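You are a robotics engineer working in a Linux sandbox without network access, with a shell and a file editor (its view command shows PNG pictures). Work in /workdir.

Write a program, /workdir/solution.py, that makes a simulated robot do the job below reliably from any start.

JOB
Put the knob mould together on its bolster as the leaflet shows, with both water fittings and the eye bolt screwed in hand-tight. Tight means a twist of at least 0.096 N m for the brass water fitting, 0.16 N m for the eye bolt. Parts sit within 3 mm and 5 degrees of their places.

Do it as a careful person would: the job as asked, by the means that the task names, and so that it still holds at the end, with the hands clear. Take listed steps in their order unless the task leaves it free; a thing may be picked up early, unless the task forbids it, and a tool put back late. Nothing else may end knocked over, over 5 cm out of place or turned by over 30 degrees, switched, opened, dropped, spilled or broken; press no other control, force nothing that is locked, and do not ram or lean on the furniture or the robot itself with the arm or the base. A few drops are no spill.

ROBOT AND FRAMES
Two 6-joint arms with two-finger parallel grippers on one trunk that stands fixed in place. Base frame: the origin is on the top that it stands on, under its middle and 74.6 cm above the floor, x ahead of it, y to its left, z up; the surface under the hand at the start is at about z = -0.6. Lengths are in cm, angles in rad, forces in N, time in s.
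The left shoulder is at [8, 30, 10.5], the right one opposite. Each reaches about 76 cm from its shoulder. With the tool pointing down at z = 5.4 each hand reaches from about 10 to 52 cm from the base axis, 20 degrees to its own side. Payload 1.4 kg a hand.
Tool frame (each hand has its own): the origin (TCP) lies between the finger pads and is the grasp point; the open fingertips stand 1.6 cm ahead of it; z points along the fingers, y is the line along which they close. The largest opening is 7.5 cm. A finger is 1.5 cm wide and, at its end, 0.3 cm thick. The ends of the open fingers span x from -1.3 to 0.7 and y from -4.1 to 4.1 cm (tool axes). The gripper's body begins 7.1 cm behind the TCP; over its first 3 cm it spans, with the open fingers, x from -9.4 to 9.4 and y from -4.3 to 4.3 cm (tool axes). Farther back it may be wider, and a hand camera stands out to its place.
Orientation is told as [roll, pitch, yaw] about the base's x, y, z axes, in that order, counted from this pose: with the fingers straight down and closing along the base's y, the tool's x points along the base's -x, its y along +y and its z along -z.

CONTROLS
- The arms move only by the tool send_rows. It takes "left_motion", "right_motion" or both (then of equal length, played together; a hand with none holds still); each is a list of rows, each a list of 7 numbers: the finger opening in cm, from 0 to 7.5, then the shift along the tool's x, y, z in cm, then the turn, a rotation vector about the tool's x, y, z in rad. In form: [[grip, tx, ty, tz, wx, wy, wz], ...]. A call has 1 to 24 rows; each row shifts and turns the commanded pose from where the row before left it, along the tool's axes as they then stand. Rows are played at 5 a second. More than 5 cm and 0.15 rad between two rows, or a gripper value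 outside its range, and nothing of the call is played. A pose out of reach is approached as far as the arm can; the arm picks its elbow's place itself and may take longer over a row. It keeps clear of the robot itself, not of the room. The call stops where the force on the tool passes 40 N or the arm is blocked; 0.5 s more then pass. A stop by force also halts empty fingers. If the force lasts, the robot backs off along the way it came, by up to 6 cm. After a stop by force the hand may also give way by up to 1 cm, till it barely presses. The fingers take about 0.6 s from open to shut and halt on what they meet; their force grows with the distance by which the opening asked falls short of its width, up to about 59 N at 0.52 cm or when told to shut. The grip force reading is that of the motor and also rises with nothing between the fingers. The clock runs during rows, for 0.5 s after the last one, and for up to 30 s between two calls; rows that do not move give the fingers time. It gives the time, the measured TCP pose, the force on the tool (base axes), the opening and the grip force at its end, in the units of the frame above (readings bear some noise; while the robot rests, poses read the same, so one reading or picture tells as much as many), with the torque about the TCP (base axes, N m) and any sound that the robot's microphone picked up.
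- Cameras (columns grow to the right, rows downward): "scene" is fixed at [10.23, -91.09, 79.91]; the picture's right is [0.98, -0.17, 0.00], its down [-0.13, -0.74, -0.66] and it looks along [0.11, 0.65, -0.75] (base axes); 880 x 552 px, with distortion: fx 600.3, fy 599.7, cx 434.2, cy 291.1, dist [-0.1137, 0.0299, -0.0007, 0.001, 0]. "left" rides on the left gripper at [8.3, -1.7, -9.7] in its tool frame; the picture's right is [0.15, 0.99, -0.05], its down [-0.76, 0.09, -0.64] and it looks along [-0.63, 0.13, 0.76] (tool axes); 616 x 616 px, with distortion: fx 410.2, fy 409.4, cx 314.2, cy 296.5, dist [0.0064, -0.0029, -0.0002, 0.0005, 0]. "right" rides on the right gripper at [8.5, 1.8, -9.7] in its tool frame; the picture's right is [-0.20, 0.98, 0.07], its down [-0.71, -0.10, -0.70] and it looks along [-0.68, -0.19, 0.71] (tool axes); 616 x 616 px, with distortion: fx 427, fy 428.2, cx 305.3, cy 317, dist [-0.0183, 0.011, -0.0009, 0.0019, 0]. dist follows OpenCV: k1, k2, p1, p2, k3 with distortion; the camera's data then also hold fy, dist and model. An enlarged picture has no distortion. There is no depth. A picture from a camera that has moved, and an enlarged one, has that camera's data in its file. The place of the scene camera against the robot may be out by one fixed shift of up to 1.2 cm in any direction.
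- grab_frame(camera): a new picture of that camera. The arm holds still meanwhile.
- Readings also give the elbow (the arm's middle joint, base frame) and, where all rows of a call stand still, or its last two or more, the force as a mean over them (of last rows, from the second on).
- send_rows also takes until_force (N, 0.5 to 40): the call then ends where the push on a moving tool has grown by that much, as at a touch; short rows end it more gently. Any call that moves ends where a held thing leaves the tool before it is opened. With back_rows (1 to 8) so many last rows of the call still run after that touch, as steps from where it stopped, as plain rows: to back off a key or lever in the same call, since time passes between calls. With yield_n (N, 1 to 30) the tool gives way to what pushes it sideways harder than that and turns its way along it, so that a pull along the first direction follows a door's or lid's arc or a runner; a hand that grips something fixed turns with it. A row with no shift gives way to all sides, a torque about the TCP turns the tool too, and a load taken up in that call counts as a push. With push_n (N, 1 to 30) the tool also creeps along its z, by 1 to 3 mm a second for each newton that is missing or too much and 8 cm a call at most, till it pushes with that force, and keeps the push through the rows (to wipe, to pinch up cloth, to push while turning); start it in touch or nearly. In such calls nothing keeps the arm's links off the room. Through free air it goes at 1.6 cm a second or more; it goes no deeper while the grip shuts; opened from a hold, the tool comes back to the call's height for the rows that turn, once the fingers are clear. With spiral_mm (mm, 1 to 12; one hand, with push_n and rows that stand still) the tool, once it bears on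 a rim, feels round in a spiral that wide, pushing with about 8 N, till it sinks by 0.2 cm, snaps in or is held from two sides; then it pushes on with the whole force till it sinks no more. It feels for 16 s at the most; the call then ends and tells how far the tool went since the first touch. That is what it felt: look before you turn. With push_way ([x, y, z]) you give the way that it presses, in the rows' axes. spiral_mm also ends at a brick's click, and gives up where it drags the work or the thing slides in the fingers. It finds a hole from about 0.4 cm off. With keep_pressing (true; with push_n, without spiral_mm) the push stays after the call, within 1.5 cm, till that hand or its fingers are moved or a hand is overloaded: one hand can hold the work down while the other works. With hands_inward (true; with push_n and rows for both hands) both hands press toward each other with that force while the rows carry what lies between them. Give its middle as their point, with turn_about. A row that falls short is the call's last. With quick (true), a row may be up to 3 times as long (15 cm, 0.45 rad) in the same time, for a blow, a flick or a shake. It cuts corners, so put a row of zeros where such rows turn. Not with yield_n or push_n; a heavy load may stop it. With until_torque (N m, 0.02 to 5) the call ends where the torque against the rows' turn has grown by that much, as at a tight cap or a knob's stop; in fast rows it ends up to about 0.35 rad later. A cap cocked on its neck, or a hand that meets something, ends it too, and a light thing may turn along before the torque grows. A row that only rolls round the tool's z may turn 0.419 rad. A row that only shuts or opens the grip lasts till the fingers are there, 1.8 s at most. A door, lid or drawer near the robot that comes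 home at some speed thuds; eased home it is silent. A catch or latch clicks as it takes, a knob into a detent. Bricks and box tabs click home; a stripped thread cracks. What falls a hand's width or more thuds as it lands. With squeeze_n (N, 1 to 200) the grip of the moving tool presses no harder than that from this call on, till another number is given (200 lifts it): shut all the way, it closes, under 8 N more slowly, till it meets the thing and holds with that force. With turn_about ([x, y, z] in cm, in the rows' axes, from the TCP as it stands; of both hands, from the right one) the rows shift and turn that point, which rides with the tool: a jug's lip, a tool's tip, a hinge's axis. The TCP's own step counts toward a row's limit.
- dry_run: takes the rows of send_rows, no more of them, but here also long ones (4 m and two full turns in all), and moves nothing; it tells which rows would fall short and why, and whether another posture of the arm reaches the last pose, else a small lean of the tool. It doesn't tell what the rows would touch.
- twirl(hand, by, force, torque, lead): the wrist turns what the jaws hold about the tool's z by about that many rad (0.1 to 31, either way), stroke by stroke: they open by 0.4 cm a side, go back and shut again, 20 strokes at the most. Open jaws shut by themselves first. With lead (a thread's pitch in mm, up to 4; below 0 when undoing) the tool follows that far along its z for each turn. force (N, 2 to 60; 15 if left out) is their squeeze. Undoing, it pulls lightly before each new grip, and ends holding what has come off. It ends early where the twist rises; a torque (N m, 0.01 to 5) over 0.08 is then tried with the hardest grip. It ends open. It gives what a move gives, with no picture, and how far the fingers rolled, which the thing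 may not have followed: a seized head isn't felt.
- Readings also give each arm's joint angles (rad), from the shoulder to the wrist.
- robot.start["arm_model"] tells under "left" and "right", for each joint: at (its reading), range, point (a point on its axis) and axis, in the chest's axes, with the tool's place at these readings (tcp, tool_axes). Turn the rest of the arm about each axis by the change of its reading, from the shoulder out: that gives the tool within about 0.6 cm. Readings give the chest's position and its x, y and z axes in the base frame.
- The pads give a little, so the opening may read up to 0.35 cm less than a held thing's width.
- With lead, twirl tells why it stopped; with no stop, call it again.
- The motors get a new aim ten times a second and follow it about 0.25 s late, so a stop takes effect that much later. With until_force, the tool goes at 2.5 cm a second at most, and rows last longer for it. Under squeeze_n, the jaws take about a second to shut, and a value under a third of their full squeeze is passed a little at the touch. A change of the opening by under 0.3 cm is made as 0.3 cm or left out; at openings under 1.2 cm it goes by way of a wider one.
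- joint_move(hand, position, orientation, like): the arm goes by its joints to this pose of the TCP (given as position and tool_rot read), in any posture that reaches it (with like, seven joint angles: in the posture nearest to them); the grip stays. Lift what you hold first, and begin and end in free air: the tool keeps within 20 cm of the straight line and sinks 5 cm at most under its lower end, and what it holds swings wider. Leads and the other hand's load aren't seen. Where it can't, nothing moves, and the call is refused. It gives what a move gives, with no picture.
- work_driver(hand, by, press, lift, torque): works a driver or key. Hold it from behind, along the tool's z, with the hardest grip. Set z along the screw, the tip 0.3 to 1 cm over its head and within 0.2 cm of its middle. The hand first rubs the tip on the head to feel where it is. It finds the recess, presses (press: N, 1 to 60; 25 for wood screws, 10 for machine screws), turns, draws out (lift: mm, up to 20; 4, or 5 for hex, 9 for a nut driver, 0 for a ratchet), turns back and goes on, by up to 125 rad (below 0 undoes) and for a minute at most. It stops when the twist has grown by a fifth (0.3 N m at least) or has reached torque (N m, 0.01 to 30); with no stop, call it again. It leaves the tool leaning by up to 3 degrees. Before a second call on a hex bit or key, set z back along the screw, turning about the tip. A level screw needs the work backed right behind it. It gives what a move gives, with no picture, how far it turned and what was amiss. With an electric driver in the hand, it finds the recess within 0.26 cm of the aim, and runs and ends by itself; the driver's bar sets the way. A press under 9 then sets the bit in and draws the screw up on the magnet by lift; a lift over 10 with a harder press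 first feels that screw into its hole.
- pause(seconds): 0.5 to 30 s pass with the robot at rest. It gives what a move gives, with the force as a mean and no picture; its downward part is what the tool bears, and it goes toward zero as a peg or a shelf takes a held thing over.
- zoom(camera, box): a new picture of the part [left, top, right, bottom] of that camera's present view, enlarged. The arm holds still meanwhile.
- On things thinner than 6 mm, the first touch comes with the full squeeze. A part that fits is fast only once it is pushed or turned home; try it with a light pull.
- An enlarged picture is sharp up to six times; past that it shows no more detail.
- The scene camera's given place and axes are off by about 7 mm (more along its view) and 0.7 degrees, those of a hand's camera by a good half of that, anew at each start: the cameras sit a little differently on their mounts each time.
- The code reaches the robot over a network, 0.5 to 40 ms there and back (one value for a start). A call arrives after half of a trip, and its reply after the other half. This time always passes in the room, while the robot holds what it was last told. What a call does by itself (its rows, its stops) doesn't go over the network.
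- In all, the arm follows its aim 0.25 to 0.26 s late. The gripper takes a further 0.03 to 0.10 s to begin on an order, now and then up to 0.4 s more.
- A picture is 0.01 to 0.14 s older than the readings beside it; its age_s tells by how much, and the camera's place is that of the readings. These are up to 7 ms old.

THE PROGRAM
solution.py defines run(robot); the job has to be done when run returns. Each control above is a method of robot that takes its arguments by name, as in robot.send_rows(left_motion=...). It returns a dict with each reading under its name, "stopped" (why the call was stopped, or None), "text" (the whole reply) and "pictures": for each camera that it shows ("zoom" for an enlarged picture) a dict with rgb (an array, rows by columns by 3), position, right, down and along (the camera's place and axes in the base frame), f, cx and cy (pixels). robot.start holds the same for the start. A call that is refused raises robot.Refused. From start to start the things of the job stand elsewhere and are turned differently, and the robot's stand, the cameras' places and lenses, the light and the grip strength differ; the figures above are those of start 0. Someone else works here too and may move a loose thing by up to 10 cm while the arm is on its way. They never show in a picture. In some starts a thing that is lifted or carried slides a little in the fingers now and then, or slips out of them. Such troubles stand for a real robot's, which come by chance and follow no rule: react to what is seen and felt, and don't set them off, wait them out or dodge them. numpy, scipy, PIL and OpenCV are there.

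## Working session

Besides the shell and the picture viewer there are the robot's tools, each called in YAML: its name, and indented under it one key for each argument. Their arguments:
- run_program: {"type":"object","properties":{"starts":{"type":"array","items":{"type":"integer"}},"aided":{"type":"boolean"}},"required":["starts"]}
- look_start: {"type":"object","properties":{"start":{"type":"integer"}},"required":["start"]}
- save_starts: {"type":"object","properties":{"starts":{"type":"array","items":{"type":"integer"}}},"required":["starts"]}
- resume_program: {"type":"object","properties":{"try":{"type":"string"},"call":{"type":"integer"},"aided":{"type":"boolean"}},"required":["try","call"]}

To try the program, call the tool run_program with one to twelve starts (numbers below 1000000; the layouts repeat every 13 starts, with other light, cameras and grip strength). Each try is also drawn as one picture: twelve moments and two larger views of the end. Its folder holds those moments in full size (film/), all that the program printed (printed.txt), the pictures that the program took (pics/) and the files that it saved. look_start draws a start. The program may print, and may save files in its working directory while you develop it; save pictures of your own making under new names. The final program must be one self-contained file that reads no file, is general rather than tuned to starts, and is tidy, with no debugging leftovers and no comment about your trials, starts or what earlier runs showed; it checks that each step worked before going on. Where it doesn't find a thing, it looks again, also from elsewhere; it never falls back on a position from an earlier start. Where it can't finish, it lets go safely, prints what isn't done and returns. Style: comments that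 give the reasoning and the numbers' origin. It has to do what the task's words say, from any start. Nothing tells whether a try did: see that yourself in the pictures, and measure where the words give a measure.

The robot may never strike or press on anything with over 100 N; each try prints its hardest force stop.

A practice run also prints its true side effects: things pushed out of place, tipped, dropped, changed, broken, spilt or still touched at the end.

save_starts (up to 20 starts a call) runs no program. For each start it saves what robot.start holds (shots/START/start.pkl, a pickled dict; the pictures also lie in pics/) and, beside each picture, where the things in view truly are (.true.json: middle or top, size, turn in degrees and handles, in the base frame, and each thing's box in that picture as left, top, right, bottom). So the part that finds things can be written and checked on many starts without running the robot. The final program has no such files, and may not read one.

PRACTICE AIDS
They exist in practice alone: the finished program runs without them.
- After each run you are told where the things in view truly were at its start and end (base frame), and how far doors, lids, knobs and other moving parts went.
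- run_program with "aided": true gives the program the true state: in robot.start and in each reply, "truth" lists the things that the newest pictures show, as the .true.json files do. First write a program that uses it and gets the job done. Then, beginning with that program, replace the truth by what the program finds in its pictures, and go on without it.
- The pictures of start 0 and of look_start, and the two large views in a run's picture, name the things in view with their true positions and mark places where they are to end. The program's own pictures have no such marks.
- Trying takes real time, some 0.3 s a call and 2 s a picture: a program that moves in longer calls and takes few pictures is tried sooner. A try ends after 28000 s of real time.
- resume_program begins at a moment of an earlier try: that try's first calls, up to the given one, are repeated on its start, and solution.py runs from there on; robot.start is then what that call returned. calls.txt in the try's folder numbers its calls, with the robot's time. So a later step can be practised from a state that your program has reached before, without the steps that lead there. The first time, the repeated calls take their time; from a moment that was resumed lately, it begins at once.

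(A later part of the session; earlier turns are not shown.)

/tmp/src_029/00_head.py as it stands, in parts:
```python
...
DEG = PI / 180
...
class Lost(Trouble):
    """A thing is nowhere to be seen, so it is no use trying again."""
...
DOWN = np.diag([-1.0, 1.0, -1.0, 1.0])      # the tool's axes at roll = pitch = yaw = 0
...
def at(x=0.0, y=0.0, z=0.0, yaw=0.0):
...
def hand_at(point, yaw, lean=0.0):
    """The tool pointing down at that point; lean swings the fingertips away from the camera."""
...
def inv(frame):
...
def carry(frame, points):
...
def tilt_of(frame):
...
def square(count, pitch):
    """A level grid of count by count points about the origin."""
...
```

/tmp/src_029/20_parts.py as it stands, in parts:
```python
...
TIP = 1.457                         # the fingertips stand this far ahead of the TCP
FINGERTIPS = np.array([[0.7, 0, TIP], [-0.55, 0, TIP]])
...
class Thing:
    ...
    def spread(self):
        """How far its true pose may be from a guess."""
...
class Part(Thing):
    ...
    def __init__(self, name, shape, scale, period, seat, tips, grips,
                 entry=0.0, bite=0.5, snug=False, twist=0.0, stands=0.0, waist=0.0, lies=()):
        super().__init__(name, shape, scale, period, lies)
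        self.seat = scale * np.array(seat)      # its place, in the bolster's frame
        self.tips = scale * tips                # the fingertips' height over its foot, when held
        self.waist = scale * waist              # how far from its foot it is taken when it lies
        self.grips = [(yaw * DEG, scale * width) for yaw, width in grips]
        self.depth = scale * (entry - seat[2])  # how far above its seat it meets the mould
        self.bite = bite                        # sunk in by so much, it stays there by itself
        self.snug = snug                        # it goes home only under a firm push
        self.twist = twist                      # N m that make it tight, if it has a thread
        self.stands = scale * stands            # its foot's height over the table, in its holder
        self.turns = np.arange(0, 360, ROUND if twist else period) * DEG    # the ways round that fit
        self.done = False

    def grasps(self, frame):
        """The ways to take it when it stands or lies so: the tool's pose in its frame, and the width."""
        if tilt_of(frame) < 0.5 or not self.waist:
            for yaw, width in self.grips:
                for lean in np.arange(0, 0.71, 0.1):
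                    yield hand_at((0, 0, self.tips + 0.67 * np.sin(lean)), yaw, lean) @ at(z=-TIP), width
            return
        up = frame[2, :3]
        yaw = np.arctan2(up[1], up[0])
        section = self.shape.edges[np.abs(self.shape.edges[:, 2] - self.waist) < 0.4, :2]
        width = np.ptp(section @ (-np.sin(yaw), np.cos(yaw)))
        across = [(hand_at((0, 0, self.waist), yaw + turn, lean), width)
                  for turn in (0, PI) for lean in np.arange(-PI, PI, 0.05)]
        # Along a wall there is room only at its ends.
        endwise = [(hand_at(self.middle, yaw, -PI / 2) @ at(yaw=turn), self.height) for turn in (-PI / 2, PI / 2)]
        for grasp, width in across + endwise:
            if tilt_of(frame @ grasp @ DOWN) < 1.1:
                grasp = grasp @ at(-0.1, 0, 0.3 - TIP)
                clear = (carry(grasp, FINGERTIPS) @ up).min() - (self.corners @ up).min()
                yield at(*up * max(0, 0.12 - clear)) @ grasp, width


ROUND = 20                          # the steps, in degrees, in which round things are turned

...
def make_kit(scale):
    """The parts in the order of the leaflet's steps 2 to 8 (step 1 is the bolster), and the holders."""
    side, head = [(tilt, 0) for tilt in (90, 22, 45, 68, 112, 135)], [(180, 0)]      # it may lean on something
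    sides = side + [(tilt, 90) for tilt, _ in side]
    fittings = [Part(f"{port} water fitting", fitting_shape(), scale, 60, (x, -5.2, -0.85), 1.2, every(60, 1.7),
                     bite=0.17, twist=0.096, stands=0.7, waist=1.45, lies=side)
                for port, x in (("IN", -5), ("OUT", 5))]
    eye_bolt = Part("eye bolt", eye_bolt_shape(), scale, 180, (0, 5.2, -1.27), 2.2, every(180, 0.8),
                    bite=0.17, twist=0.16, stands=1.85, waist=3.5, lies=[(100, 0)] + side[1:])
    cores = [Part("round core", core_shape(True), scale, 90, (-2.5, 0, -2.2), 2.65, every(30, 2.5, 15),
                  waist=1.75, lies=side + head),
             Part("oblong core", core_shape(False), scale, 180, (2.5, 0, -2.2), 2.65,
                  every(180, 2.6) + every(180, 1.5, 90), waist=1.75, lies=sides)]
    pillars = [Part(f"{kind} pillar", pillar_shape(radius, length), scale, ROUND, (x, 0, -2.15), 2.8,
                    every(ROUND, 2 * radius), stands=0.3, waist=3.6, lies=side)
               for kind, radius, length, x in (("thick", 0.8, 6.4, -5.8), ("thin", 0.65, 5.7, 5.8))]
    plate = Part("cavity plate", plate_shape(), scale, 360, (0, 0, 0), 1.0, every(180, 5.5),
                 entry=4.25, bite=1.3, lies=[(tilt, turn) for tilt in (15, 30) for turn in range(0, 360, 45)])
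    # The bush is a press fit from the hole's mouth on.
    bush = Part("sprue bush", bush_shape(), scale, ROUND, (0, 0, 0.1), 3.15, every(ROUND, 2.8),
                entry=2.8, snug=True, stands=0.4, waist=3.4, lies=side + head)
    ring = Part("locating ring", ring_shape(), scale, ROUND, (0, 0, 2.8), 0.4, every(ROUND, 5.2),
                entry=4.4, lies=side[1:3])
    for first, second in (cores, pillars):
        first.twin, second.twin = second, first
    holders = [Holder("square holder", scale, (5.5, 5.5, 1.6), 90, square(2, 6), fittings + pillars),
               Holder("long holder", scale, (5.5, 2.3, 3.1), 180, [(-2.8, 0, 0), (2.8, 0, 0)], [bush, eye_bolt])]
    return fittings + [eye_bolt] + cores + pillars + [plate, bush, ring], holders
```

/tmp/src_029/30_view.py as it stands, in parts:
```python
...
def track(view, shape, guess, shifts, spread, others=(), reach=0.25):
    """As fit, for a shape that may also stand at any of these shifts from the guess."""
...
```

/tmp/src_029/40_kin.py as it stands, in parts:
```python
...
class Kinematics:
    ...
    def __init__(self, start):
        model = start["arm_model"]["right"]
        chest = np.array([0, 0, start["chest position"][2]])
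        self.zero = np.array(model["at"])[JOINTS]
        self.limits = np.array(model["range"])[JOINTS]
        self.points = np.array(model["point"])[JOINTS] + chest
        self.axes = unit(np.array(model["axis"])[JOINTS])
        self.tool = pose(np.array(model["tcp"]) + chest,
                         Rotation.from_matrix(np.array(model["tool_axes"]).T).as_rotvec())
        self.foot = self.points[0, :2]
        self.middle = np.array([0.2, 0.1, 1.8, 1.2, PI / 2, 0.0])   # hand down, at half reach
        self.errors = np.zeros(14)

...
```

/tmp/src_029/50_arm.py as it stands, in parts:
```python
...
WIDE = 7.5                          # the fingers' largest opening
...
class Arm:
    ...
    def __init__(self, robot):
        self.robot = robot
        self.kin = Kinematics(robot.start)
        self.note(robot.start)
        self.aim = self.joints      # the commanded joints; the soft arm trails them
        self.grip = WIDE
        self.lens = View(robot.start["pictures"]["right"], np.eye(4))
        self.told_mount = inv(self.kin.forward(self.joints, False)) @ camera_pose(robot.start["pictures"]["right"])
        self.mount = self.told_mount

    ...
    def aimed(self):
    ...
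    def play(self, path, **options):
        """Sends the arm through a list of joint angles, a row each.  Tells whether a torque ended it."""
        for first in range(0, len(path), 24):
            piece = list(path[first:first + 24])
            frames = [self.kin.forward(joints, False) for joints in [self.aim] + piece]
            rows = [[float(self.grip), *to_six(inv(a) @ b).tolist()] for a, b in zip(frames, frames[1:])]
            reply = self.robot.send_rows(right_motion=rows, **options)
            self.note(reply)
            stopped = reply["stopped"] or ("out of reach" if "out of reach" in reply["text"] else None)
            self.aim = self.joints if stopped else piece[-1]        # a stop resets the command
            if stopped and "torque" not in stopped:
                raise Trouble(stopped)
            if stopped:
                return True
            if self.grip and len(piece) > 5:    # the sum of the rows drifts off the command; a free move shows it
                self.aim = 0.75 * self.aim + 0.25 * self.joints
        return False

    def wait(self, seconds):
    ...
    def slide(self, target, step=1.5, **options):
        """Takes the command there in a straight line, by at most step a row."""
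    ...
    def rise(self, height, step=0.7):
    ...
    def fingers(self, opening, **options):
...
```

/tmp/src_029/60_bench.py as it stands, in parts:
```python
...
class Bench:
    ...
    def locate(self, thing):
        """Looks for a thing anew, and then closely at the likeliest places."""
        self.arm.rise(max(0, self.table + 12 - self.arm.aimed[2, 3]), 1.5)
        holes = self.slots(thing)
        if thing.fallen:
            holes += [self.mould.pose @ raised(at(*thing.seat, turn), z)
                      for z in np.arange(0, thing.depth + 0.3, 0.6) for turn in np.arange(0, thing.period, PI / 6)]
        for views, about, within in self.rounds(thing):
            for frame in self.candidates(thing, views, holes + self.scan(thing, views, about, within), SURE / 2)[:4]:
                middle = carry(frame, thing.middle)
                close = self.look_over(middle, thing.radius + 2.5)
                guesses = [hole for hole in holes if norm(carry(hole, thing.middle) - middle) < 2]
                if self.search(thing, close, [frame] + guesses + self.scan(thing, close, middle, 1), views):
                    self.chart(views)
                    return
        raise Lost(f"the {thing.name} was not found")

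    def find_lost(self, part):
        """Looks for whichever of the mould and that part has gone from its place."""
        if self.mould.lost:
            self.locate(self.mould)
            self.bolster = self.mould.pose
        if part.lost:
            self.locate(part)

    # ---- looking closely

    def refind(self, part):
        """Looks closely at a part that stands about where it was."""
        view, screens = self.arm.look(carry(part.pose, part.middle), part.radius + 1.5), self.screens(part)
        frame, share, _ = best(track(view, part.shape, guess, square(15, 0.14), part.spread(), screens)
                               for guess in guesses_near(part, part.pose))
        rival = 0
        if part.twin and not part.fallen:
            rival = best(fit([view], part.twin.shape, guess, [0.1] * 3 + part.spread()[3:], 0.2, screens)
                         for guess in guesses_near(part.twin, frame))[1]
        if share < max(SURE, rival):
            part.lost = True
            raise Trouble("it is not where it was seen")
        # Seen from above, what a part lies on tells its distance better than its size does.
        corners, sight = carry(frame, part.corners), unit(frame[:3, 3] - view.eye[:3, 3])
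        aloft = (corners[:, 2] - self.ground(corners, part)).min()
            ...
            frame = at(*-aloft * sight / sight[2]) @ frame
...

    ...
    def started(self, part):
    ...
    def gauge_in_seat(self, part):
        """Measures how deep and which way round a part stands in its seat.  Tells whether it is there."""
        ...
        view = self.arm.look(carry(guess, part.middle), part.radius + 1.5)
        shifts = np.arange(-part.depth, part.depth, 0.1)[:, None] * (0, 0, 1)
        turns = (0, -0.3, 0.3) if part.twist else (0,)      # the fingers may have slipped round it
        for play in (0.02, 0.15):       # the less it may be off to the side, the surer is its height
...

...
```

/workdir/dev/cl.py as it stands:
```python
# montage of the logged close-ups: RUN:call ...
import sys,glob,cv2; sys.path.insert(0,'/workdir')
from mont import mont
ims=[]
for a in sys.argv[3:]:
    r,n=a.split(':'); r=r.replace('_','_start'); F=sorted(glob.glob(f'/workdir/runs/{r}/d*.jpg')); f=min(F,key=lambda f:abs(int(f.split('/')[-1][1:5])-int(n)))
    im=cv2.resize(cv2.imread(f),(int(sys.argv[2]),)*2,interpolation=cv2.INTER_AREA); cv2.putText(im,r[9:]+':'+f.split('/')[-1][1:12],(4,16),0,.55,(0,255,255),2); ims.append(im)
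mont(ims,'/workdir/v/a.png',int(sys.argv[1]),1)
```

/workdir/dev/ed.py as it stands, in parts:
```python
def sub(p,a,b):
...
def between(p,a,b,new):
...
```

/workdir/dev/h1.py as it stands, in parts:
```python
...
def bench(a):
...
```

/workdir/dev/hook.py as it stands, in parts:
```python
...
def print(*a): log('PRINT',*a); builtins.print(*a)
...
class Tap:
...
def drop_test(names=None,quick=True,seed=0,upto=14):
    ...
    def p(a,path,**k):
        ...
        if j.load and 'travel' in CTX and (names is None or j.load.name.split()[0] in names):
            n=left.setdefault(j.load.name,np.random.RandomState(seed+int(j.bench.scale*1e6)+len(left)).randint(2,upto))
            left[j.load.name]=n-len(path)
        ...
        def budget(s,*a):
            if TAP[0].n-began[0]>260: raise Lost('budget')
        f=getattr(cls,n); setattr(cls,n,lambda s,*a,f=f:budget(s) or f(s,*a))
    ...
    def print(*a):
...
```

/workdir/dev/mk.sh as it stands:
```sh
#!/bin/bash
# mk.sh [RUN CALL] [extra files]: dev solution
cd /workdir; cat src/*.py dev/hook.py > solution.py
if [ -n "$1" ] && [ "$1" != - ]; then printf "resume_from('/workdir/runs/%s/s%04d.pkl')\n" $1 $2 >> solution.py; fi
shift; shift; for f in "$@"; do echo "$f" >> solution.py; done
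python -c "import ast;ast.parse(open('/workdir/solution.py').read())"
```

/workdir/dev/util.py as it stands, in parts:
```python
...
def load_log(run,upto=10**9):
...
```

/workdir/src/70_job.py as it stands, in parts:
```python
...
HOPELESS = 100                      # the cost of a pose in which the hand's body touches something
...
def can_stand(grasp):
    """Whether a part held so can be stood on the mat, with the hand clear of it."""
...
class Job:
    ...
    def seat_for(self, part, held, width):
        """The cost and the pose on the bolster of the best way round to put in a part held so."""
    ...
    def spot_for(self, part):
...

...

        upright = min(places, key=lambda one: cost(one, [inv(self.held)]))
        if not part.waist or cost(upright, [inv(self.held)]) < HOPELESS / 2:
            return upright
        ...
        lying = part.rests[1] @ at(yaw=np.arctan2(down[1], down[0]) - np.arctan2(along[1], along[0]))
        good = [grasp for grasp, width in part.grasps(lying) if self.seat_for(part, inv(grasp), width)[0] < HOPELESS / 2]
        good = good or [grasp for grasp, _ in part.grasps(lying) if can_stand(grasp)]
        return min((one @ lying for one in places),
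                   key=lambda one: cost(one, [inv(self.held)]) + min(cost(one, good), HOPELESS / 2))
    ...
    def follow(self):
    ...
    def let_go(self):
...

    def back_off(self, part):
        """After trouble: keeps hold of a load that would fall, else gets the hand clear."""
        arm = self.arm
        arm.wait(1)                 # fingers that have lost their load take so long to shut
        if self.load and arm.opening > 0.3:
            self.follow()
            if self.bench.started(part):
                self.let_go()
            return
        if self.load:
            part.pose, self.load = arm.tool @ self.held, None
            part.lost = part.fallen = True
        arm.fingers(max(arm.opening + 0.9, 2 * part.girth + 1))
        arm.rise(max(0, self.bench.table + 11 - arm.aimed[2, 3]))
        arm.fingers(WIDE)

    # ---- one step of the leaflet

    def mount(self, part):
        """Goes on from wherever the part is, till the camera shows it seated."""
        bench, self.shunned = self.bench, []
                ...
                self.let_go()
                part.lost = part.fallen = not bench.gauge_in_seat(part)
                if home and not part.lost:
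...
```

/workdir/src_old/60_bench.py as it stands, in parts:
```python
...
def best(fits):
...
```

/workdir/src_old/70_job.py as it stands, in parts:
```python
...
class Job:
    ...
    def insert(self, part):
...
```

```bash
cd /workdir && cat > /tmp/e.py <<'EOF'
import sys; sys.path.insert(0,'dev')
from ed import *
J='70_job.py'; P='20_parts.py'; B='60_bench.py'; K='40_kin.py'; A='50_arm.py'
between(J,"        good = [grasp for grasp, width","        return min((one @ lying",'''        good = [grasp for grasp, width in part.grasps(lying)
                if can_stand(grasp) or self.seat_for(part, inv(grasp), width)[0] < HOPELESS / 2]
''')
sub(J,"if not part.waist or","if not part.waists or")
sub(P,"stands=0.0, waist=0.0,","stands=0.0, waists=(),")
sub(P,"        self.waist = scale * waist              # how far from its foot it is taken when it lies\n",
      "        self.waists = [scale * waist for waist in waists]   # how far from its foot it is taken, when it lies\n")
between(P,"        if tilt_of(frame) < 0.5 or not self.waist:","ROUND = 20",'''        if tilt_of(frame) < 0.5 or not self.waists:
            for yaw, width in self.grips:
                for lean in np.arange(0, 0.71, 0.1):
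                    yield hand_at((0, 0, self.tips + 0.67 * np.sin(lean)), yaw, lean) @ at(z=-TIP), width
            return
        up = frame[2, :3]
        yaw = np.arctan2(up[1], up[0])
        # Along a wall there is room only at its ends.
        ways = [(hand_at(self.middle, yaw, -PI / 2) @ at(yaw=turn), self.height) for turn in (-PI / 2, PI / 2)]
        for waist in self.waists:
            section = self.shape.edges[np.abs(self.shape.edges[:, 2] - waist) < 0.4, :2]
            ways += [(hand_at((0, 0, waist), yaw + turn, lean), np.ptp(section @ (-np.sin(yaw), np.cos(yaw))))
                     for turn in (0, PI) for lean in np.arange(-PI, PI, 0.05)]
        for grasp, width in ways:
            if tilt_of(frame @ grasp @ DOWN) < 1.1:
                grasp = grasp @ at(-0.1, 0, 0.3 - TIP)
                clear = (carry(grasp, FINGERTIPS) @ up).min() - (self.corners @ up).min()
                yield at(*up * max(0, 0.12 - clear)) @ grasp, width


''')
sub(P,"waist=1.45,","waists=[1.45, 2.85],")
sub(P,"waist=3.5,","waists=[3.5],")
sub(P,"waist=1.75, lies=side + head","waists=[1.75, 3.05], lies=side + head")
sub(P,"waist=1.75, lies=sides","waists=[1.75, 3.05], lies=sides")
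sub(P,"waist=3.6,","waists=[3.6],")
sub(P,"waist=3.4,","waists=[3.4],")
sub(K,'''        self.points = np''','''        self.limits[0, 1] = 1.4     # swung farther to the left, the arm meets the trunk
        self.points = np''')
sub(A,'''            self.aim = self.joints if stopped else piece[-1]''','''            self.cramped = "robot's body" in reply["text"]
            self.aim = self.joints if stopped else piece[-1]''')
sub(A,'''        self.grip = WIDE
        self.lens''','''        self.grip = WIDE
        self.cramped = False        # the robot's own body has stopped the last move
        self.lens''')
between(J,"    def back_off(self","    # ---- one step",'''    def back_off(self, part):
        """After trouble: keeps hold of a load that would fall, else gets the hand clear."""
        arm = self.arm
        if arm.cramped:             # all of the robot's body lies behind the hand
            arm.slide(at(1.0, 0, 0.3) @ arm.aimed)
        arm.wait(1)                 # fingers that have lost their load take so long to shut
        if self.load and arm.opening > 0.3:
            self.follow()
            if self.bench.started(part):
                self.let_go()
            return
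        if self.load:
            part.pose, self.load = arm.tool @ self.held, None
            part.lost = part.fallen = True
        if not arm.grip:
            arm.fingers(max(arm.opening + 0.9, 2 * part.girth + 1))
        arm.rise(max(0, self.bench.table + 11 - arm.aimed[2, 3]))
        arm.fingers(WIDE)

''')
sub(J,"part.lost = part.fallen = not bench.gauge_in_seat(part)","part.lost, part.fallen = not bench.gauge_in_seat(part), True")
sub(B,'''        frame, share, _ = best(track(view, part.shape, guess, square(15, 0.14), part.spread(), screens)
''','''        shifts = np.vstack([square(15, 0.14), plumb(part.depth * self.started(part))])
        frame, share, _ = best(track(view, part.shape, guess, shifts, part.spread(), screens)
''')
sub(B,'''        shifts = np.arange(-part.depth, part.depth, 0.1)[:, None] * (0, 0, 1)
''','''        shifts = plumb(part.depth)
''')
s=open('src/00_head.py').read().rstrip('\n')+'''


def plumb(reach):
    """Points a millimetre apart, from so far below the origin to so far above it."""
    return np.arange(-reach, reach, 0.1)[:, None] * (0, 0, 1)


'''
open('src/00_head.py','w').write(s)
between(B,"    def find_lost(self","    # ---- looking closely",'''    def find_lost(self, part):
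        """Looks for whichever of the mould and that part is not at its place."""
        if self.mould.lost:
            self.locate(self.mould)
            self.bolster = self.mould.pose
        if part.lost and not part.fallen:
            with suppress(Lost):
                self.locate(part)
        if part.lost:
            part.fallen = True
            self.locate(part)

''')
EOF
python /tmp/e.py; grep -n "self.locate" src/60_bench.py; cd dev && (python p1.py 026_start18 5 0 3 4 & python p1.py 029_start30 5 1 3 4; wait)
```

```text
284:                self.locate(thing)
288:                    self.locate(part)
333:            self.locate(self.mould)
337:                self.locate(part)
340:            self.locate(part)Traceback (most recent call last):
  File "/workdir/dev/p1.py", line 7, in <module>
    for k in range(N if p.waist else 1):
                        ^^^^^^^
AttributeError: 'Part' object has no attribute 'waist'. Did you mean: 'waists'?
Traceback (most recent call last):
  File "/workdir/dev/p1.py", line 7, in <module>
    for k in range(N if p.waist else 1):
                        ^^^^^^^
AttributeError: 'Part' object has no attribute 'waist'. Did you mean: 'waists'?
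```

```bash
cd /workdir && cat > /tmp/e.py <<'EOF'
import sys; sys.path.insert(0,'dev')
from ed import *
B='60_bench.py'
sub(B,'''        if part.lost and not part.fallen:
            with suppress(Lost):
                self.locate(part)
        if part.lost:
            part.fallen = True
''','''        if part.lost:
''')
sub(B,'''        raise Lost(f"the {thing.name} was not found")
''','''        if thing.fallen or not isinstance(thing, Part):
            raise Lost(f"the {thing.name} was not found")
        thing.fallen = True         # it stands nowhere, so it may lie somewhere
        self.locate(thing)
''')
sub('/workdir/dev/p1.py','p.waist ','p.waists ')
EOF
python /tmp/e.py; cd dev && (python p1.py 026_start18 5 0 3 4 & python p1.py 029_start30 5 1 3 4; wait)
```

```text
IN water 72s g0.00 c0 | g1.59 LAY38 g0.89 c2 | g1.56 LAY35 g1.11 c1 | g0.79 c2 | g1.56 LAY35 g1.11 c1
round co 15s g0.20 c0 | g0.64 c0 | g1.57 LAY34 g0.64 c0 | g0.64 c0 | g0.64 c0
OUT wate 92s g0.00 c0 | g1.54 LAY38 g0.69 c0 | g0.79 c0 | g2.06 LAY34 g1.56 LAY36 g1.01 c0 | g2.06 LAY34 g1.56 LAY36 g1.01 c0
round co 16s g0.00 c0 | g1.59 LAY38 g0.64 c2 | g0.84 UP36 g0.00 c0 | g0.84 UP36 g0.00 c0 | g0.64 c2
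oblong c 34s g0.10 c0 | g1.59 LAY33 g1.16 c1 | g0.79 UP36 g0.00 c0 | g2.16 LAY31 g1.11 c0 | g1.57 LAY38 g0.79 UP36 g0.00 c0
oblong c 43s g0.00 c0 | g1.57 LAY35 g0.96 c0 | g1.59 LAY38 g0.84 UP36 g0.00 c0 | g1.56 LAY35 g0.96 c0 | g1.59 LAY38 g0.84 UP36 g0.00 c0
```

```bash
cd /workdir && sed -i 's/randint(2,upto)/randint(1,upto)/; s/began\[0\]>260/began[0]>330/' dev/hook.py && dev/mk.sh - - "drop_test(['round','oblong','cavity','thin','sprue','locating'],upto=7)"; rm -rf /tmp/src_030; cp -r src /tmp/src_030
```

```text
(no output)
```

run_program:
  starts: [29,31,33,35,37]
  aided: true

```text
start 29: the program ran to its end; ended at 2056 s after 1068 calls; force stops 0; side effects: none; picture: runs/030_start29/film.png
truly, at the start (base frame, cm): thick guide pillar middle [22.4, -12.2, 3.5], turned -95.0 degrees; thin guide pillar middle [28.6, -12.7, 3.1], turned -95.0 degrees; round knob core middle [37.2, -5.2, 1.8], turned -89.0 degrees; oblong cap core middle [36.3, -12.4, 1.8], turned 41.0 degrees; cavity plate middle [15.8, -49.1, 1.3], turned -76.0 degrees; sprue bush middle [28.5, -44.2, 2.5], turned -95.0 degrees; locating ring middle [33.3, -61.9, 0.5], turned -85.0 degrees; brass water fitting middle [29.1, -6.4, 2.4], turned -95.0 degrees; brass water fitting middle [22.9, -5.9, 2.4], turned -95.0 degrees; eye bolt middle [28.0, -50.0, 4.6], turned -95.0 degrees; crate middle [44.9, 28.8, 3.6], turned -5.0 degrees; crate middle [34.2, -80.6, 3.6], turned -34.0 degrees; mould bolster middle [33.2, -28.6, 1.7], turned -110.0 degrees; crate middle [74.8, 16.9, 10.4], turned -93.0 degrees
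truly, at the end (base frame, cm): thick guide pillar middle [35.3, -22.8, 4.6], turned -90.0 degrees; thin guide pillar middle [31.2, -34.3, 4.2], turned 132.0 degrees; cavity plate middle [33.2, -28.5, 5.0], turned -110.0 degrees; sprue bush middle [28.2, -39.2, 1.3], turned 72.0 degrees; locating ring middle [33.3, -28.6, 7.1], turned -44.0 degrees; brass water fitting middle [29.9, -21.8, 4.7], turned 140.0 degrees; brass water fitting middle [26.3, -31.6, 4.7], turned 115.0 degrees; eye bolt middle [38.3, -30.4, 5.9], turned -118.0 degrees; crate middle [44.9, 28.8, 3.6], turned -5.0 degrees; mould bolster middle [33.2, -28.6, 1.7], turned -110.0 degrees; leaflet middle [58.0, -30.9, 14.0], turned -80.0 degrees; crate middle [74.8, 16.9, 10.4], turned -93.0 degrees
FAILED the sprue bush could not be seated

start 31: the program ran to its end; ended at 1699 s after 828 calls; force stops 8, the hardest at 58 N; side effects: none; picture: runs/030_start31/film.png
truly, at the start (base frame, cm): thick guide pillar middle [23.0, -8.6, 3.2], turned -91.0 degrees; thin guide pillar middle [29.0, -8.8, 2.8], turned -91.0 degrees; round knob core middle [46.5, -1.3, 1.6], turned -93.0 degrees; oblong cap core middle [46.4, -14.7, 1.6], turned 13.0 degrees; cavity plate middle [15.2, -47.3, 1.1], turned -75.0 degrees; sprue bush middle [30.9, -40.5, 2.2], turned -91.0 degrees; brass water fitting middle [29.2, -2.7, 2.1], turned -91.0 degrees; brass water fitting middle [23.1, -2.6, 2.1], turned -91.0 degrees; eye bolt middle [30.7, -46.1, 4.3], turned -91.0 degrees; crate middle [42.1, 31.3, 3.0], turned -7.0 degrees; mould bolster middle [32.7, -26.6, 1.4], turned -98.0 degrees; leaflet middle [62.4, -26.0, 13.9], turned -91.0 degrees; crate middle [70.7, 25.4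, 5.4], turned -97.0 degrees
truly, at the end (base frame, cm): thick guide pillar middle [33.4, -20.8, 4.2], turned -66.0 degrees; cavity plate middle [32.6, -26.6, 4.6], turned -98.0 degrees; sprue bush middle [10.0, -67.5, 1.8], turned -132.0 degrees; locating ring middle [36.1, -59.9, 0.3], turned -129.0 degrees; brass water fitting middle [28.2, -20.9, 4.4], turned 142.0 degrees; brass water fitting middle [26.8, -30.9, 4.3], turned -3.0 degrees; eye bolt middle [37.9, -27.3, 5.4], turned -112.0 degrees; crate middle [42.1, 31.3, 3.0], turned -7.0 degrees; crate middle [70.7, 25.4, 5.4], turned -97.0 degrees; mould bolster middle [32.7, -26.6, 1.4], turned -98.0 degrees; crate middle [38.4, -76.4, 3.0], turned 4.0 degrees
FAILED the sprue bush could not be seated
FAILED the locating ring could not be seated

start 33: the program ran to its end; ended at 1408 s after 926 calls; force stops 0; side effects: none; picture: runs/030_start33/film.png
truly, at the start (base frame, cm): thick guide pillar middle [26.9, -12.8, 3.0], turned -97.0 degrees; thin guide pillar middle [20.5, -12.0, 2.6], turned -97.0 degrees; round knob core middle [32.6, -8.7, 1.2], turned -117.0 degrees; oblong cap core middle [33.3, -14.6, 1.2], turned -36.0 degrees; cavity plate middle [9.7, -50.4, 0.7], turned -45.0 degrees; sprue bush middle [25.5, -44.1, 1.9], turned -97.0 degrees; locating ring middle [25.1, -57.5, -0.1], turned -106.0 degrees; brass water fitting middle [27.6, -6.4, 1.8], turned -97.0 degrees; brass water fitting middle [21.2, -5.6, 1.8], turned -97.0 degrees; eye bolt middle [24.8, -50.0, 4.1], turned -97.0 degrees; crate middle [43.2, 24.8, 2.7], turned -6.0 degrees; leaflet middle [51.3, -33.6, 13.3], turned -110.0 degrees; mould bolster middle [28.1, -30.5, 1.1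], turned -102.0 degrees; crate middle [70.3, 17.0, 13.4], turned 76.0 degrees
truly, at the end (base frame, cm): thick guide pillar middle [29.4, -24.4, 4.0], turned -81.0 degrees; thin guide pillar middle [26.7, -36.6, 3.7], turned -166.0 degrees; cavity plate middle [28.1, -30.5, 4.5], turned -102.0 degrees; sprue bush middle [28.1, -30.5, 5.4], turned 22.0 degrees; locating ring middle [28.1, -30.6, 6.7], turned -93.0 degrees; brass water fitting middle [23.7, -24.1, 4.2], turned 76.0 degrees; brass water fitting middle [21.5, -34.6, 4.2], turned 36.0 degrees; eye bolt middle [33.5, -31.7, 5.2], turned -123.0 degrees; crate middle [43.2, 24.8, 2.7], turned -6.0 degrees; mould bolster middle [28.1, -30.5, 1.1], turned -102.0 degrees; leaflet middle [51.3, -33.6, 13.3], turned -110.0 degrees; crate middle [70.3, 17.0, 13.4], turned 76.0 degrees

start 35: the program ran to its end; ended at 2155 s after 1501 calls; force stops 1, the hardest at 44 N; side effects: none; picture: runs/030_start35/film.png
truly, at the start (base frame, cm): thick guide pillar middle [30.0, -5.7, 3.2], turned -85.0 degrees; thin guide pillar middle [23.7, -6.3, 2.8], turned -85.0 degrees; round knob core middle [35.9, 1.8, 1.5], turned -98.0 degrees; oblong cap core middle [38.6, -5.7, 1.5], turned 35.0 degrees; cavity plate middle [17.0, -37.5, 1.0], turned -90.0 degrees; sprue bush middle [35.3, -36.8, 2.2], turned -85.0 degrees; locating ring middle [26.0, -51.8, 0.2], turned -73.0 degrees; brass water fitting middle [29.4, 0.6, 2.1], turned -85.0 degrees; brass water fitting middle [23.1, 0.0, 2.1], turned -85.0 degrees; eye bolt middle [35.8, -42.6, 4.3], turned -85.0 degrees; crate middle [39.9, 31.2, 3.3], turned -13.0 degrees; crate middle [69.5, 31.3, 5.1], turned -83.0 degrees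; crate middle [49.3, -71.1, 3.3], turned -8.0 degrees; mould bolster middle [34.1, -22.9, 1.4], turned -80.0 degrees
truly, at the end (base frame, cm): thick guide pillar middle [33.1, -16.9, 4.3], turned -119.0 degrees; thin guide pillar middle [11.4, -62.1, 0.2], turned 18.0 degrees; round knob core middle [19.5, -59.1, 1.1], turned -111.0 degrees; oblong cap core middle [38.1, -6.2, 1.1], turned -145.0 degrees; cavity plate middle [17.6, -39.5, 1.0], turned -96.0 degrees; sprue bush middle [34.1, -23.1, 5.5], turned -134.0 degrees; locating ring middle [33.9, -22.7, 3.9], turned -108.0 degrees; brass water fitting middle [29.6, -29.0, 4.4], turned 126.0 degrees; brass water fitting middle [27.8, -18.7, 4.4], turned 152.0 degrees; eye bolt middle [39.5, -22.0, 5.6], turned -100.0 degrees; crate middle [39.9, 31.2, 3.3], turned -13.0 degrees; mould bolster middle [34.1, -22.9, 1.4], turned -80.0 degrees; crate middle [69.5, 31.3, 5.1], turned -83.0 degrees; leaflet middle [63.0, -17.9, 12.1], turned -69.0 degrees
FAILED budget
FAILED the oblong core could not be seated
FAILED budget
FAILED the cavity plate could not be seated

start 37: the program ran to its end; ended at 1570 s after 1021 calls; force stops 1, the hardest at 43 N; side effects: km bench crate1 was pushed out of place; km bush is still touched; km bench crate1 is still touched; picture: runs/030_start37/film.png
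truly, at the start (base frame, cm): thick guide pillar middle [29.7, -2.6, 2.9], turned -84.0 degrees; thin guide pillar middle [23.7, -3.2, 2.5], turned -84.0 degrees; round knob core middle [35.4, -3.1, 1.3], turned -74.0 degrees; oblong cap core middle [33.6, 6.5, 1.3], turned 21.0 degrees; cavity plate middle [26.4, -40.5, 0.8], turned -84.0 degrees; sprue bush middle [35.7, -33.7, 1.9], turned -84.0 degrees; locating ring middle [43.3, -40.3, 0.0], turned -89.0 degrees; brass water fitting middle [29.0, 3.4, 1.8], turned -84.0 degrees; brass water fitting middle [23.0, 2.8, 1.8], turned -84.0 degrees; eye bolt middle [36.4, -39.3, 3.9], turned -84.0 degrees; crate middle [37.8, 36.3, 2.9], turned 11.0 degrees; mould bolster middle [33.0, -18.3, 1.1], turned -84.0 degrees; leaflet middle [51.0, -12.0, 12.3], turned -84.0 degrees; crate middle [68.1, 38.1, 4.9], turned -80.0 degrees; crate middle [45.0, -68.2, 2.9], turned -7.0 degrees
truly, at the end (base frame, cm): thick guide pillar middle [32.3, -12.5, 3.9], turned -106.0 degrees; thin guide pillar middle [33.7, -24.1, 3.5], turned 178.0 degrees; cavity plate middle [33.0, -18.3, 5.9], turned -83.0 degrees; sprue bush middle [41.1, -51.1, 10.8], turned -84.0 degrees; locating ring middle [43.2, -40.0, 0.0], turned -90.0 degrees; brass water fitting middle [28.4, -23.9, 4.2], turned 77.0 degrees; brass water fitting middle [27.2, -13.9, 4.2], turned 162.0 degrees; eye bolt middle [38.2, -17.7, 5.1], turned -93.0 degrees; crate middle [37.8, 36.3, 2.9], turned 11.0 degrees; crate middle [49.0, -71.8, 2.9], turned -5.0 degrees; crate middle [68.1, 38.1, 4.9], turned -80.0 degrees; mould bolster middle [33.0, -18.3, 1.1], turned -84.0 degrees; crate middle [79.4, -56.3, 2.9], turned -83.0 degrees; leaflet middle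 [51.0, -12.0, 12.3], turned -84.0 degrees
FAILED budget
FAILED the sprue bush could not be seated
FAILED the locating ring could not be seated
```

```bash
cd /workdir; python dev/ov.py 030_start29 40 sprue; python dev/ov.py 030_start31 36 sprue; python dev/ov.py 030_start35 42 round oblong thin cavity; python dev/ov.py 030_start37 50 cavity sprue; for s in 29 31 33 35 37; do grep -h "=====\|FAILED" runs/030_start$s/dev.txt | awk '{printf "%s %s | ",$1,($2=="FAILED"?"FAIL":$3)}'; echo; done
```

```text
sprue@775 G0.00 rf61 rf60 grip@785 2.80/2.95 rg61 start DROP@791 z11 c[(29.9 -39.4 1.3 90)] 7  c[(29.9 -39.3 1.3 90)] 2 {(29.8 -39.5 1.5 90)} 818 G0.79 rf55 rf47 !825 the arm does not reach ther G0.64 rf49 rf54 !835 the force on the tool chang G0.84 rf56 !843 the force on the tool chang G0.64 rf50 rf58 !854 the force on the tool chang G1.04 rf51 rf58 !865 the force on the tool chang G1.57 rf54 rf60 !883 the fingers did not get hol G1.57 rf54 rf54 !899 the fingers did not get hol G1.64 rf44 FAILED 963 

sprue@667 G0.00 rf57 rf58 grip@683 2.70/2.84 rg56 start DROP@690 z14 c[(37.6 -38.7 1.6 179)] 4  c[(37.4 -38.8 1.9 180)] 1 {(37.3 -39.0 2.0 180)} 717 G3.11 rf55 rf53 grip@727 2.70/2.84 rg52 set_down !735 the force on the tool passe rg59 set_down !741 the force on the tool passe rg63 set_down !747 the force on the tool passe rg61 set_down !753 the force on the tool passe rg61 set_down !759 the force on the tool passe rg63 set_down !765 the force on the tool passe rg64 set_down !771 the force on the tool passe FAILED 790 

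round@170 G0.00 rf60 rf65 grip@184 2.62/2.65 rg61 start DROP@191 z13 c[(35.5 -4.0 1.4 91)] 2  c[(35.5 -3.9 1.5 91)] 1 {(35.7 -3.8 1.3 90)} 218 G1.57 rf57 rf60 grip@233 3.96/4.03 rg69 set_down G1.16 rf57 rf61 grip@263 2.62/2.71 rg62 start rg59 rg64 rg64 rg60 rg60 rg58 rg58 rg49 rg53 rg35 !396 the force on the tool passe rg60 start rg63 rg62 rg58 rg53 rg41 rg23 FAILED 515 
oblong@546 G0.00 rf70 rf80 grip@560 2.71/2.76 rg73 start DROP@567 z14 c[(8.2 -54.6 1.2 91)] 2  c[(8.4 -54.5 1.4 90)] 1 {(37.7 -6.7 1.3 90)} 594 G0.86 rf63 rf56 !609 the fingers did not get hol G1.16 rf39 rf60 !617 the arm does not reach ther G1.57 rf45 rf73 !625 the arm does not reach ther G0.96 rf71 rf68 !643 the fingers did not get hol G0.91 !649 it is not where it was seen c[(11.1 -54.1 1.3 91)] 2  c[(11.1 -54.1 1.3 90)] 1 {(37.7 -6.7 1.3 90)} 675 G1.16 !678 it is not where it was seen c[(11.7 -48.6 1.4 91)] 2  c[(11.9 -48.7 1.3 91)] 1 {(37.7 -6.7 1.3 90)} 705 G1.16 rf68 rf64 !720 the fingers did not get hol G1.57 FAILED 802 
thin@856 G0.00 rf79 rf78 grip@867 1.25/1.38 rg83 start DROP@873 z14 c[(13.0 -5.1 0.4 90)] 5  c[(13.1 -5.1 0.4 90)] 1 {(13.2 -4.9 0.4 90)} 900 G0.74 rf71 rf61 grip@909 1.21/1.38 rg53 start rg59 rg55 rg52 rg55 rg51 rg61 rg62 rg56 rg61 rg58 rg54 rg62 !1034 it did not go in. rg67 start rg62 rg63 rg59 rg59 rg71 rg69 rg46 rg75 rg75 rg74 FAILED 1187 
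cavity@1190 G0.10 rf54 rf57 grip@1203 5.79/5.83 rg57 start DROP@1210 z12 c[(23.6 13.7 4.9 31)] 2  c[(28.1 21.1 4.7 32)] 2 {(16.7 -39.6 1.2 0)} 1237 !1237 it is out of reach. !1240 it is out of reach. !1243 it is out of reach. !1246 it is out of reach. !1249 it is out of reach. !1252 it is out of reach. !1255 it is out of reach. !1258 it is out of reach. !1261 it is out of reach. !1264 it is out of reach. !1267 it is out of reach. FAILED 1270 

cavity@503 G0.00 rf51 rf54 grip@513 5.52/5.56 rg56 start DROP@520 z11 c[(20.9 -33.1 0.8 2)] 1  c[(21.1 -33.2 0.7 3)] 1 {(21.1 -33.3 0.8 180)} 548 G0.40 rf46 rf44 grip@560 5.54/5.56 rg47 set_down G0.40 !575 it is not where it was seen c[(40.8 -50.0 4.3 30)] 2  c[(40.8 -50.0 4.4 30)] 1 {(40.8 -50.1 4.4 150)} 601 G0.00 rf39 rf39 !607 the arm does not reach ther G0.00 rf47 rf39 grip@622 5.57/5.56 rg39 start rg38 rg40 G0.00 rf45 rf42 grip@688 5.52/5.56 G0.00 rf45 rf42 grip@717 5.52/5.56 G0.00 rf45 rf43 grip@745 5.52/5.56 G0.00 rf45 rf42 grip@773 5.52/5.56 FAILED 852 
sprue@852 G0.50 rf70 rf68 grip@865 2.69/2.83 rg64 start DROP@872 z14 c[(33.3 -23.2 9.4 0)] 6  c[(33.3 -23.4 9.5 0)] 2 {(33.3 -23.5 9.6 0)} 899 G0.50 rf72 rf70 grip@910 2.69/2.83 !911 the held thing left the too c[(30.8 -29.5 1.6 180)] 7  c[(31.0 -29.6 1.4 180)] 1 {(31.0 -29.7 1.6 180)} 938 G3.06 rf66 rf65 !951 the fingers did not get hol G2.24 rf58 rf60 !962 the force on the tool chang G2.96 rf60 rf55 !973 the force on the tool chang G3.09 rf48 rf53 !983 the force on the tool chang G2.99 rf59 rf76 grip@995 2.69/2.82 rg54 set_down !1003 the force on the tool passe !1004 the arm does not reach ther !1005 the arm does not reach ther !1006 the arm does not reach ther !1007 the arm does not reach ther !1008 the arm does not reach ther FAILED 1009 set_down 
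35 IN | 78 OUT | 116 eye | 156 round | 252 oblong | 377 thick | 471 thin | 674 cavity | 775 sprue | 963 FAIL | 963 locating | 
35 IN | 76 OUT | 132 eye | 171 round | 275 oblong | 373 thick | 459 thin | 570 cavity | 667 sprue | 790 FAIL | 790 locating | 826 FAIL | 
35 IN | 77 OUT | 129 eye | 174 round | 268 oblong | 478 thick | 521 thin | 614 cavity | 729 sprue | 827 locating | 
35 IN | 76 OUT | 123 eye | 170 round | 515 FAIL | 546 oblong | 802 FAIL | 802 thick | 856 thin | 1187 FAIL | 1190 cavity | 1270 FAIL | 1270 sprue | 1404 locating | 
35 IN | 72 OUT | 113 eye | 161 round | 260 oblong | 362 thick | 412 thin | 503 cavity | 852 FAIL | 852 sprue | 1009 FAIL | 1009 locating | 1021 FAIL | 
```

```bash
cd /workdir && python dev/cl.py 4 300 030_29:822 030_29:834 030_29:876 030_29:893 030_35:272 030_35:273 030_35:920 030_35:921; python dev/sh.py 030_start29 818 900 n | grep "grasp\|PRINT" | cut -c1-150; cd dev; cat > t1.py <<'EOF'
from lib import *
import re
run,a,e,key,x=sys.argv[1],int(sys.argv[2]),int(sys.argv[3]),sys.argv[4],float(sys.argv[5]); L=load_log(run,e); est={}
for l in open(f'/workdir/runs/{run}/dev.txt'):
    if ' at [' in l: v=[float(x) for x in re.findall(r'-?\d+\.?\d*',l)]; est[int(v[0])]=v
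    if ' scale ' in l: s=float(l.split()[2])
for n in range(a,e):
    T={t['name']:t for t in L[n].get('truth') or []}; t=[t for k,t in T.items() if key in k]
    if t and 'mould bolster' in T and n in est and est[n][15]>2 and est.get(n-1,[0]*16)[15]<=2:
        t=t[0]; b=T['mould bolster']; B=inv(at(*b['centre'][:2],b['foot_top_z'][1],b['yaw']*DEG))
        print(n,'true',(carry(B,(*t['centre'][:2],t['foot_top_z'][0]))-(x*s,0,0)).round(2),t['tilt'],round(t['yaw']-b['yaw']),'est',np.round(est[n][1:4],2),np.round(np.array(est[n][4:7])/DEG))
EOF
python t1.py 030_start35 263 396 round -2.5; python t1.py 030_start35 909 1100 thin 5.8
```

```text
818 grasp [-.387 -.604 2.825 .233 1.514 -.061] lean .79 2.9475226503808067
825 PRINT The sprue bush: the arm does not reach there.
828 grasp [-.398 -.746 2.971 .072 1.496 -.065] lean .64 2.9477759057070623
835 PRINT The sprue bush: stopped in row 5 (right hand): the force on the tool changed by as much as was asked; the commanded pose now lies on the row
838 grasp [-.39 -.548 2.775 .282 1.511 -.069] lean .84 2.946841287512817
843 PRINT The sprue bush: stopped in row 3 (right hand): the force on the tool changed by as much as was asked; the commanded pose now lies on the row
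846 grasp [-.396 -.724 2.965 .07 1.497 -.065] lean .64 2.9459650102294916
854 PRINT The sprue bush: stopped in row 5 (right hand): the force on the tool changed by as much as was asked; the commanded pose now lies on the row
857 grasp [-.378 -.36 2.583 .48 1.526 -.067] lean 1.04 2.944189259674191
865 PRINT The sprue bush: stopped in row 4 (right hand): the force on the tool changed by as much as was asked; the commanded pose now lies on the row
868 grasp [-.538 .063 2.183 .982 1.552 1.348] lean 1.57 4.527067457964301
883 PRINT The sprue bush: the fingers did not get hold of it.
886 grasp [-.535 .062 2.184 .983 1.552 1.35 ] lean 1.57 4.527067457964301
899 PRINT The sprue bush: the fingers did not get hold of it.
294 true [ 0.12  0.04 -0.4 ] 2 1 est [0.   0.14 2.06] [  0.  -0. 180.]
316 true [ 0.12  0.04 -0.3 ] 3 2 est [-0.01  0.33  2.22] [  -0.    1. -180.]
357 true [ 0.22  0.63 -0.1 ] 13 -2 est [-0.08 -0.43  2.37] [   0.   -2. -180.]
360 true [ 0.26  0.83 -0.1 ] 17 -2 est [ 0.02 -0.18  2.4 ] [  0.   2. 180.]
362 true [ 0.26  0.83 -0.1 ] 17 -2 est [ 0.01 -0.19  2.4 ] [  0.   2. 180.]
364 true [ 0.26  0.83 -0.1 ] 18 -2 est [ 0.   -0.13  2.38] [  1.   1. 180.]
383 true [ 0.07  0.35 -1.6 ] 48 -1 est [-0.08 -1.3   2.32] [  -1.   -4. -179.]
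388 true [ 0.07  0.35 -1.6 ] 49 -1 est [-0.08 -1.31  2.35] [  -1.   -5. -180.]
928 true [-0.07 -0.06 -0.1 ] 0 -7 est [-0.04  0.04  2.28] [  -0.    0. -100.]
933 true [ 0.23 -0.11 -0.1 ] 6 -8 est [-0.14  0.09  3.69] [  -1.    2. -101.]
943 true [ 0.03 -0.07 -0.1 ] 6 -7 est [-0.31  0.04  3.75] [  -2.    2. -100.]
953 true [-0.05  0.04 -0.1 ] 6 -7 est [-0.51  0.14  4.26] [  -3.    2. -101.]
963 true [-0.15  0.06 -0.1 ] 7 -5 est [-0.62  0.03  2.93] [  -3.    2. -100.]
977 true [ 0.35 -0.03 -0.1 ] 9 -8 est [-0.07  0.16  3.48] [  -0.    1. -100.]
992 true [ 0.23 -0.11 -0.1 ] 11 -6 est [-0.02  0.03  2.91] [   0.    0. -100.]
996 true [ 0.33 -0.13 -0.1 ] 9 -6 est [-0.05 -0.02  2.82] [  -1.    1. -100.]
1010 true [ 0.48  0.15 -0.1 ] 10 -6 est [-0.05  0.25  3.78] [  -1.    1. -100.]
1020 true [ 0.25 -0.01 -0.1 ] 10 -6 est [-0.31  0.01  2.72] [  -1.    1. -100.]
1050 true [-0.07 -0.06 -0.1 ] 0 -42 est [-0.03  0.01  2.3 ] [  -0.    1. -140.]
1063 true [-0.07 -0.06 -0.2 ] 1 -41 est [ 0.05 -0.01  2.29] [  -1.    1. -140.]
1078 true [-0.15  0.06  0.  ] 0 -41 est [-0.1  0.1  2.4] [  -0.    0. -140.]
```

View /workdir/v/a.png

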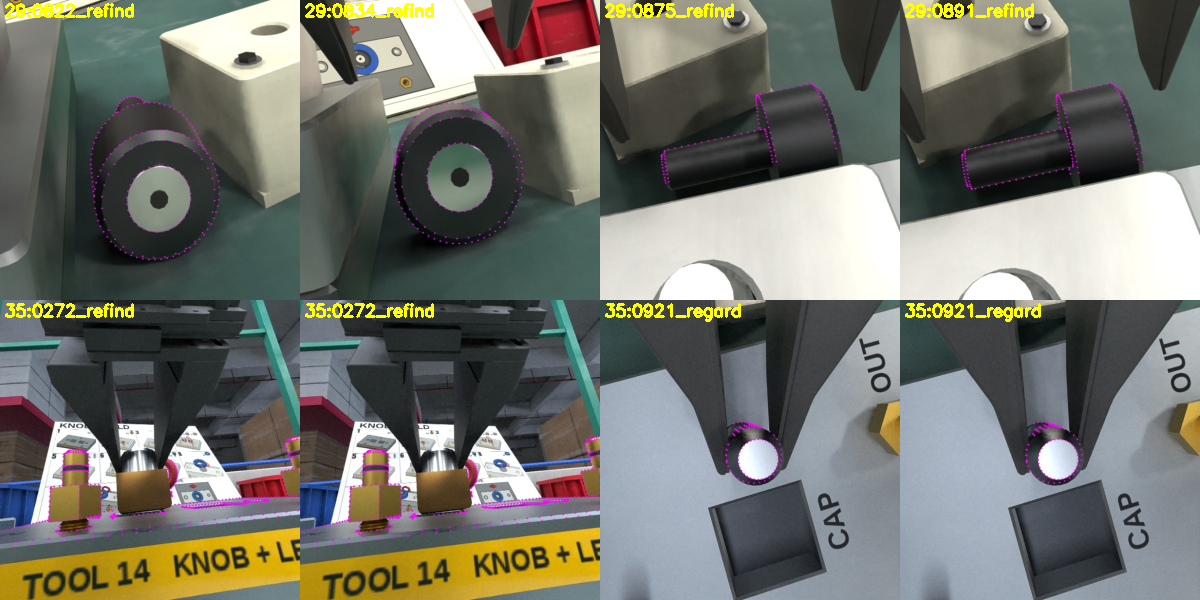

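```bash
cd /workdir/dev && python - <<'EOF'
from lib import *
L=load_log('030_start29',900)
for n in list(range(821,826))+list(range(831,836))+[842,843,863,865]+list(range(874,884)):
    d=L[n]
    if 'right_force' in d and d['call']=='send_rows': print(n,d['right_position'],np.round(d['right_tool_rot'],2),d['right_force'],d['right_torque'],d['right_opening'],[t['centre'] for t in d.get('truth') or [] if 'bush' in t['name']])
EOF
ls ../runs/030_start29/film | head -20
```

```text
821 [27.54, -37.93, 6.63] [ 0.   -0.74 -0.31] [-0.5, 0.0, 2.7] [0.05, -0.01, 0.01] 7.5 [[28.2, -39.1, 1.3]]
823 [26.98, -37.6, 3.81] [ 0.02 -0.7  -0.31] [-0.5, -0.8, 1.7] [0.03, -0.01, -0.02] 3.79 [[28.2, -39.1, 1.3]]
825 [28.89, -38.37, 3.3] [ 0.02 -0.8  -0.31] [-0.1, 0.3, 3.9] [0.04, -0.05, 0.02] 3.79 [[28.2, -39.1, 1.3]]
831 [27.56, -38.03, 6.28] [-0.   -0.88 -0.3 ] [0.7, 0.2, 1.6] [0.04, -0.01, 0.01] 7.5 [[28.2, -39.1, 1.3]]
833 [26.84, -37.72, 3.49] [ 0.01 -0.85 -0.31] [-1.0, 0.4, 1.8] [0.0, 0.03, -0.04] 3.79 [[28.2, -39.1, 1.3]]
835 [27.16, -38.06, 2.29] [-0.02 -0.87 -0.28] [0.9, -0.2, -0.4] [0.12, 0.05, 0.1] 3.67 [[28.2, -39.1, 1.3]]
843 [26.97, -36.1, 6.36] [ 0.09 -0.64 -0.31] [-1.6, 0.6, 1.5] [0.05, 0.04, 0.04] 3.88 [[28.2, -39.1, 1.3]]
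863 [27.04, -37.71, 4.26] [ 0.05 -0.44 -0.33] [-1.8, 0.6, 6.0] [0.07, 0.0, 0.04] 3.86 [[28.2, -39.1, 1.3]]
865 [27.37, -37.78, 4.23] [ 0.05 -0.47 -0.33] [0.0, 1.0, 1.0] [0.0, 0.02, -0.04] 3.86 [[28.2, -39.1, 1.3]]
874 [28.54, -38.1, 5.0] [-0.09  0.02 -1.89] [-1.2, 1.1, -0.2] [0.0, 0.0, 0.02] 5.46 [[28.2, -39.1, 1.3]]
876 [28.78, -38.01, 3.48] [-0.08  0.03 -1.89] [-0.1, 1.0, 6.7] [-0.18, -0.16, 0.0] 5.45 [[28.2, -39.1, 1.3]]
877 [28.96, -37.88, 3.19] [-0.06  0.03 -1.88] [-0.6, 1.3, 11.4] [-0.32, -0.27, -0.05] 5.45 [[28.2, -39.2, 1.3]]
878 [28.95, -37.85, 3.18] [-0.06  0.03 -1.88] [-3.7, 2.6, 12.5] [-0.38, -0.39, -0.01] 5.43 [[28.2, -39.2, 1.3]]
879 [28.93, -37.85, 3.18] [-0.06  0.03 -1.88] [-3.1, 2.1, 15.2] [-0.4, -0.43, -0.03] 5.45 [[28.2, -39.2, 1.3]]
880 [28.92, -37.89, 3.16] [-0.06  0.03 -1.88] [-1.7, 1.7, 14.3] [-0.4, -0.39, 0.04] 5.45 [[28.2, -39.2, 1.3]]
881 [28.92, -37.9, 3.17] [-0.06  0.03 -1.88] [-2.8, 3.3, 13.3] [-0.39, -0.36, 0.03] 5.45 [[28.2, -39.2, 1.3]]
882 [28.89, -37.99, 3.18] [-0.06  0.03 -1.89] [-2.3, 3.2, 13.2] [-0.37, -0.37, 0.0] 5.45 [[28.2, -39.2, 1.3]]
883 [28.89, -37.99, 3.18] [-0.06  0.03 -1.89] [-0.7, 3.5, 14.1] [-0.44, -0.39, 0.0] 5.45 [[28.2, -39.2, 1.3]]
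00_0s.png
01_79s.png
02_114s.png
03_178s.png
04_281s.png
05_494s.png
06_684s.png
07_1024s.png
08_1196s.png
09_1481s.png
10_1743s.png
11_2056s.png
```

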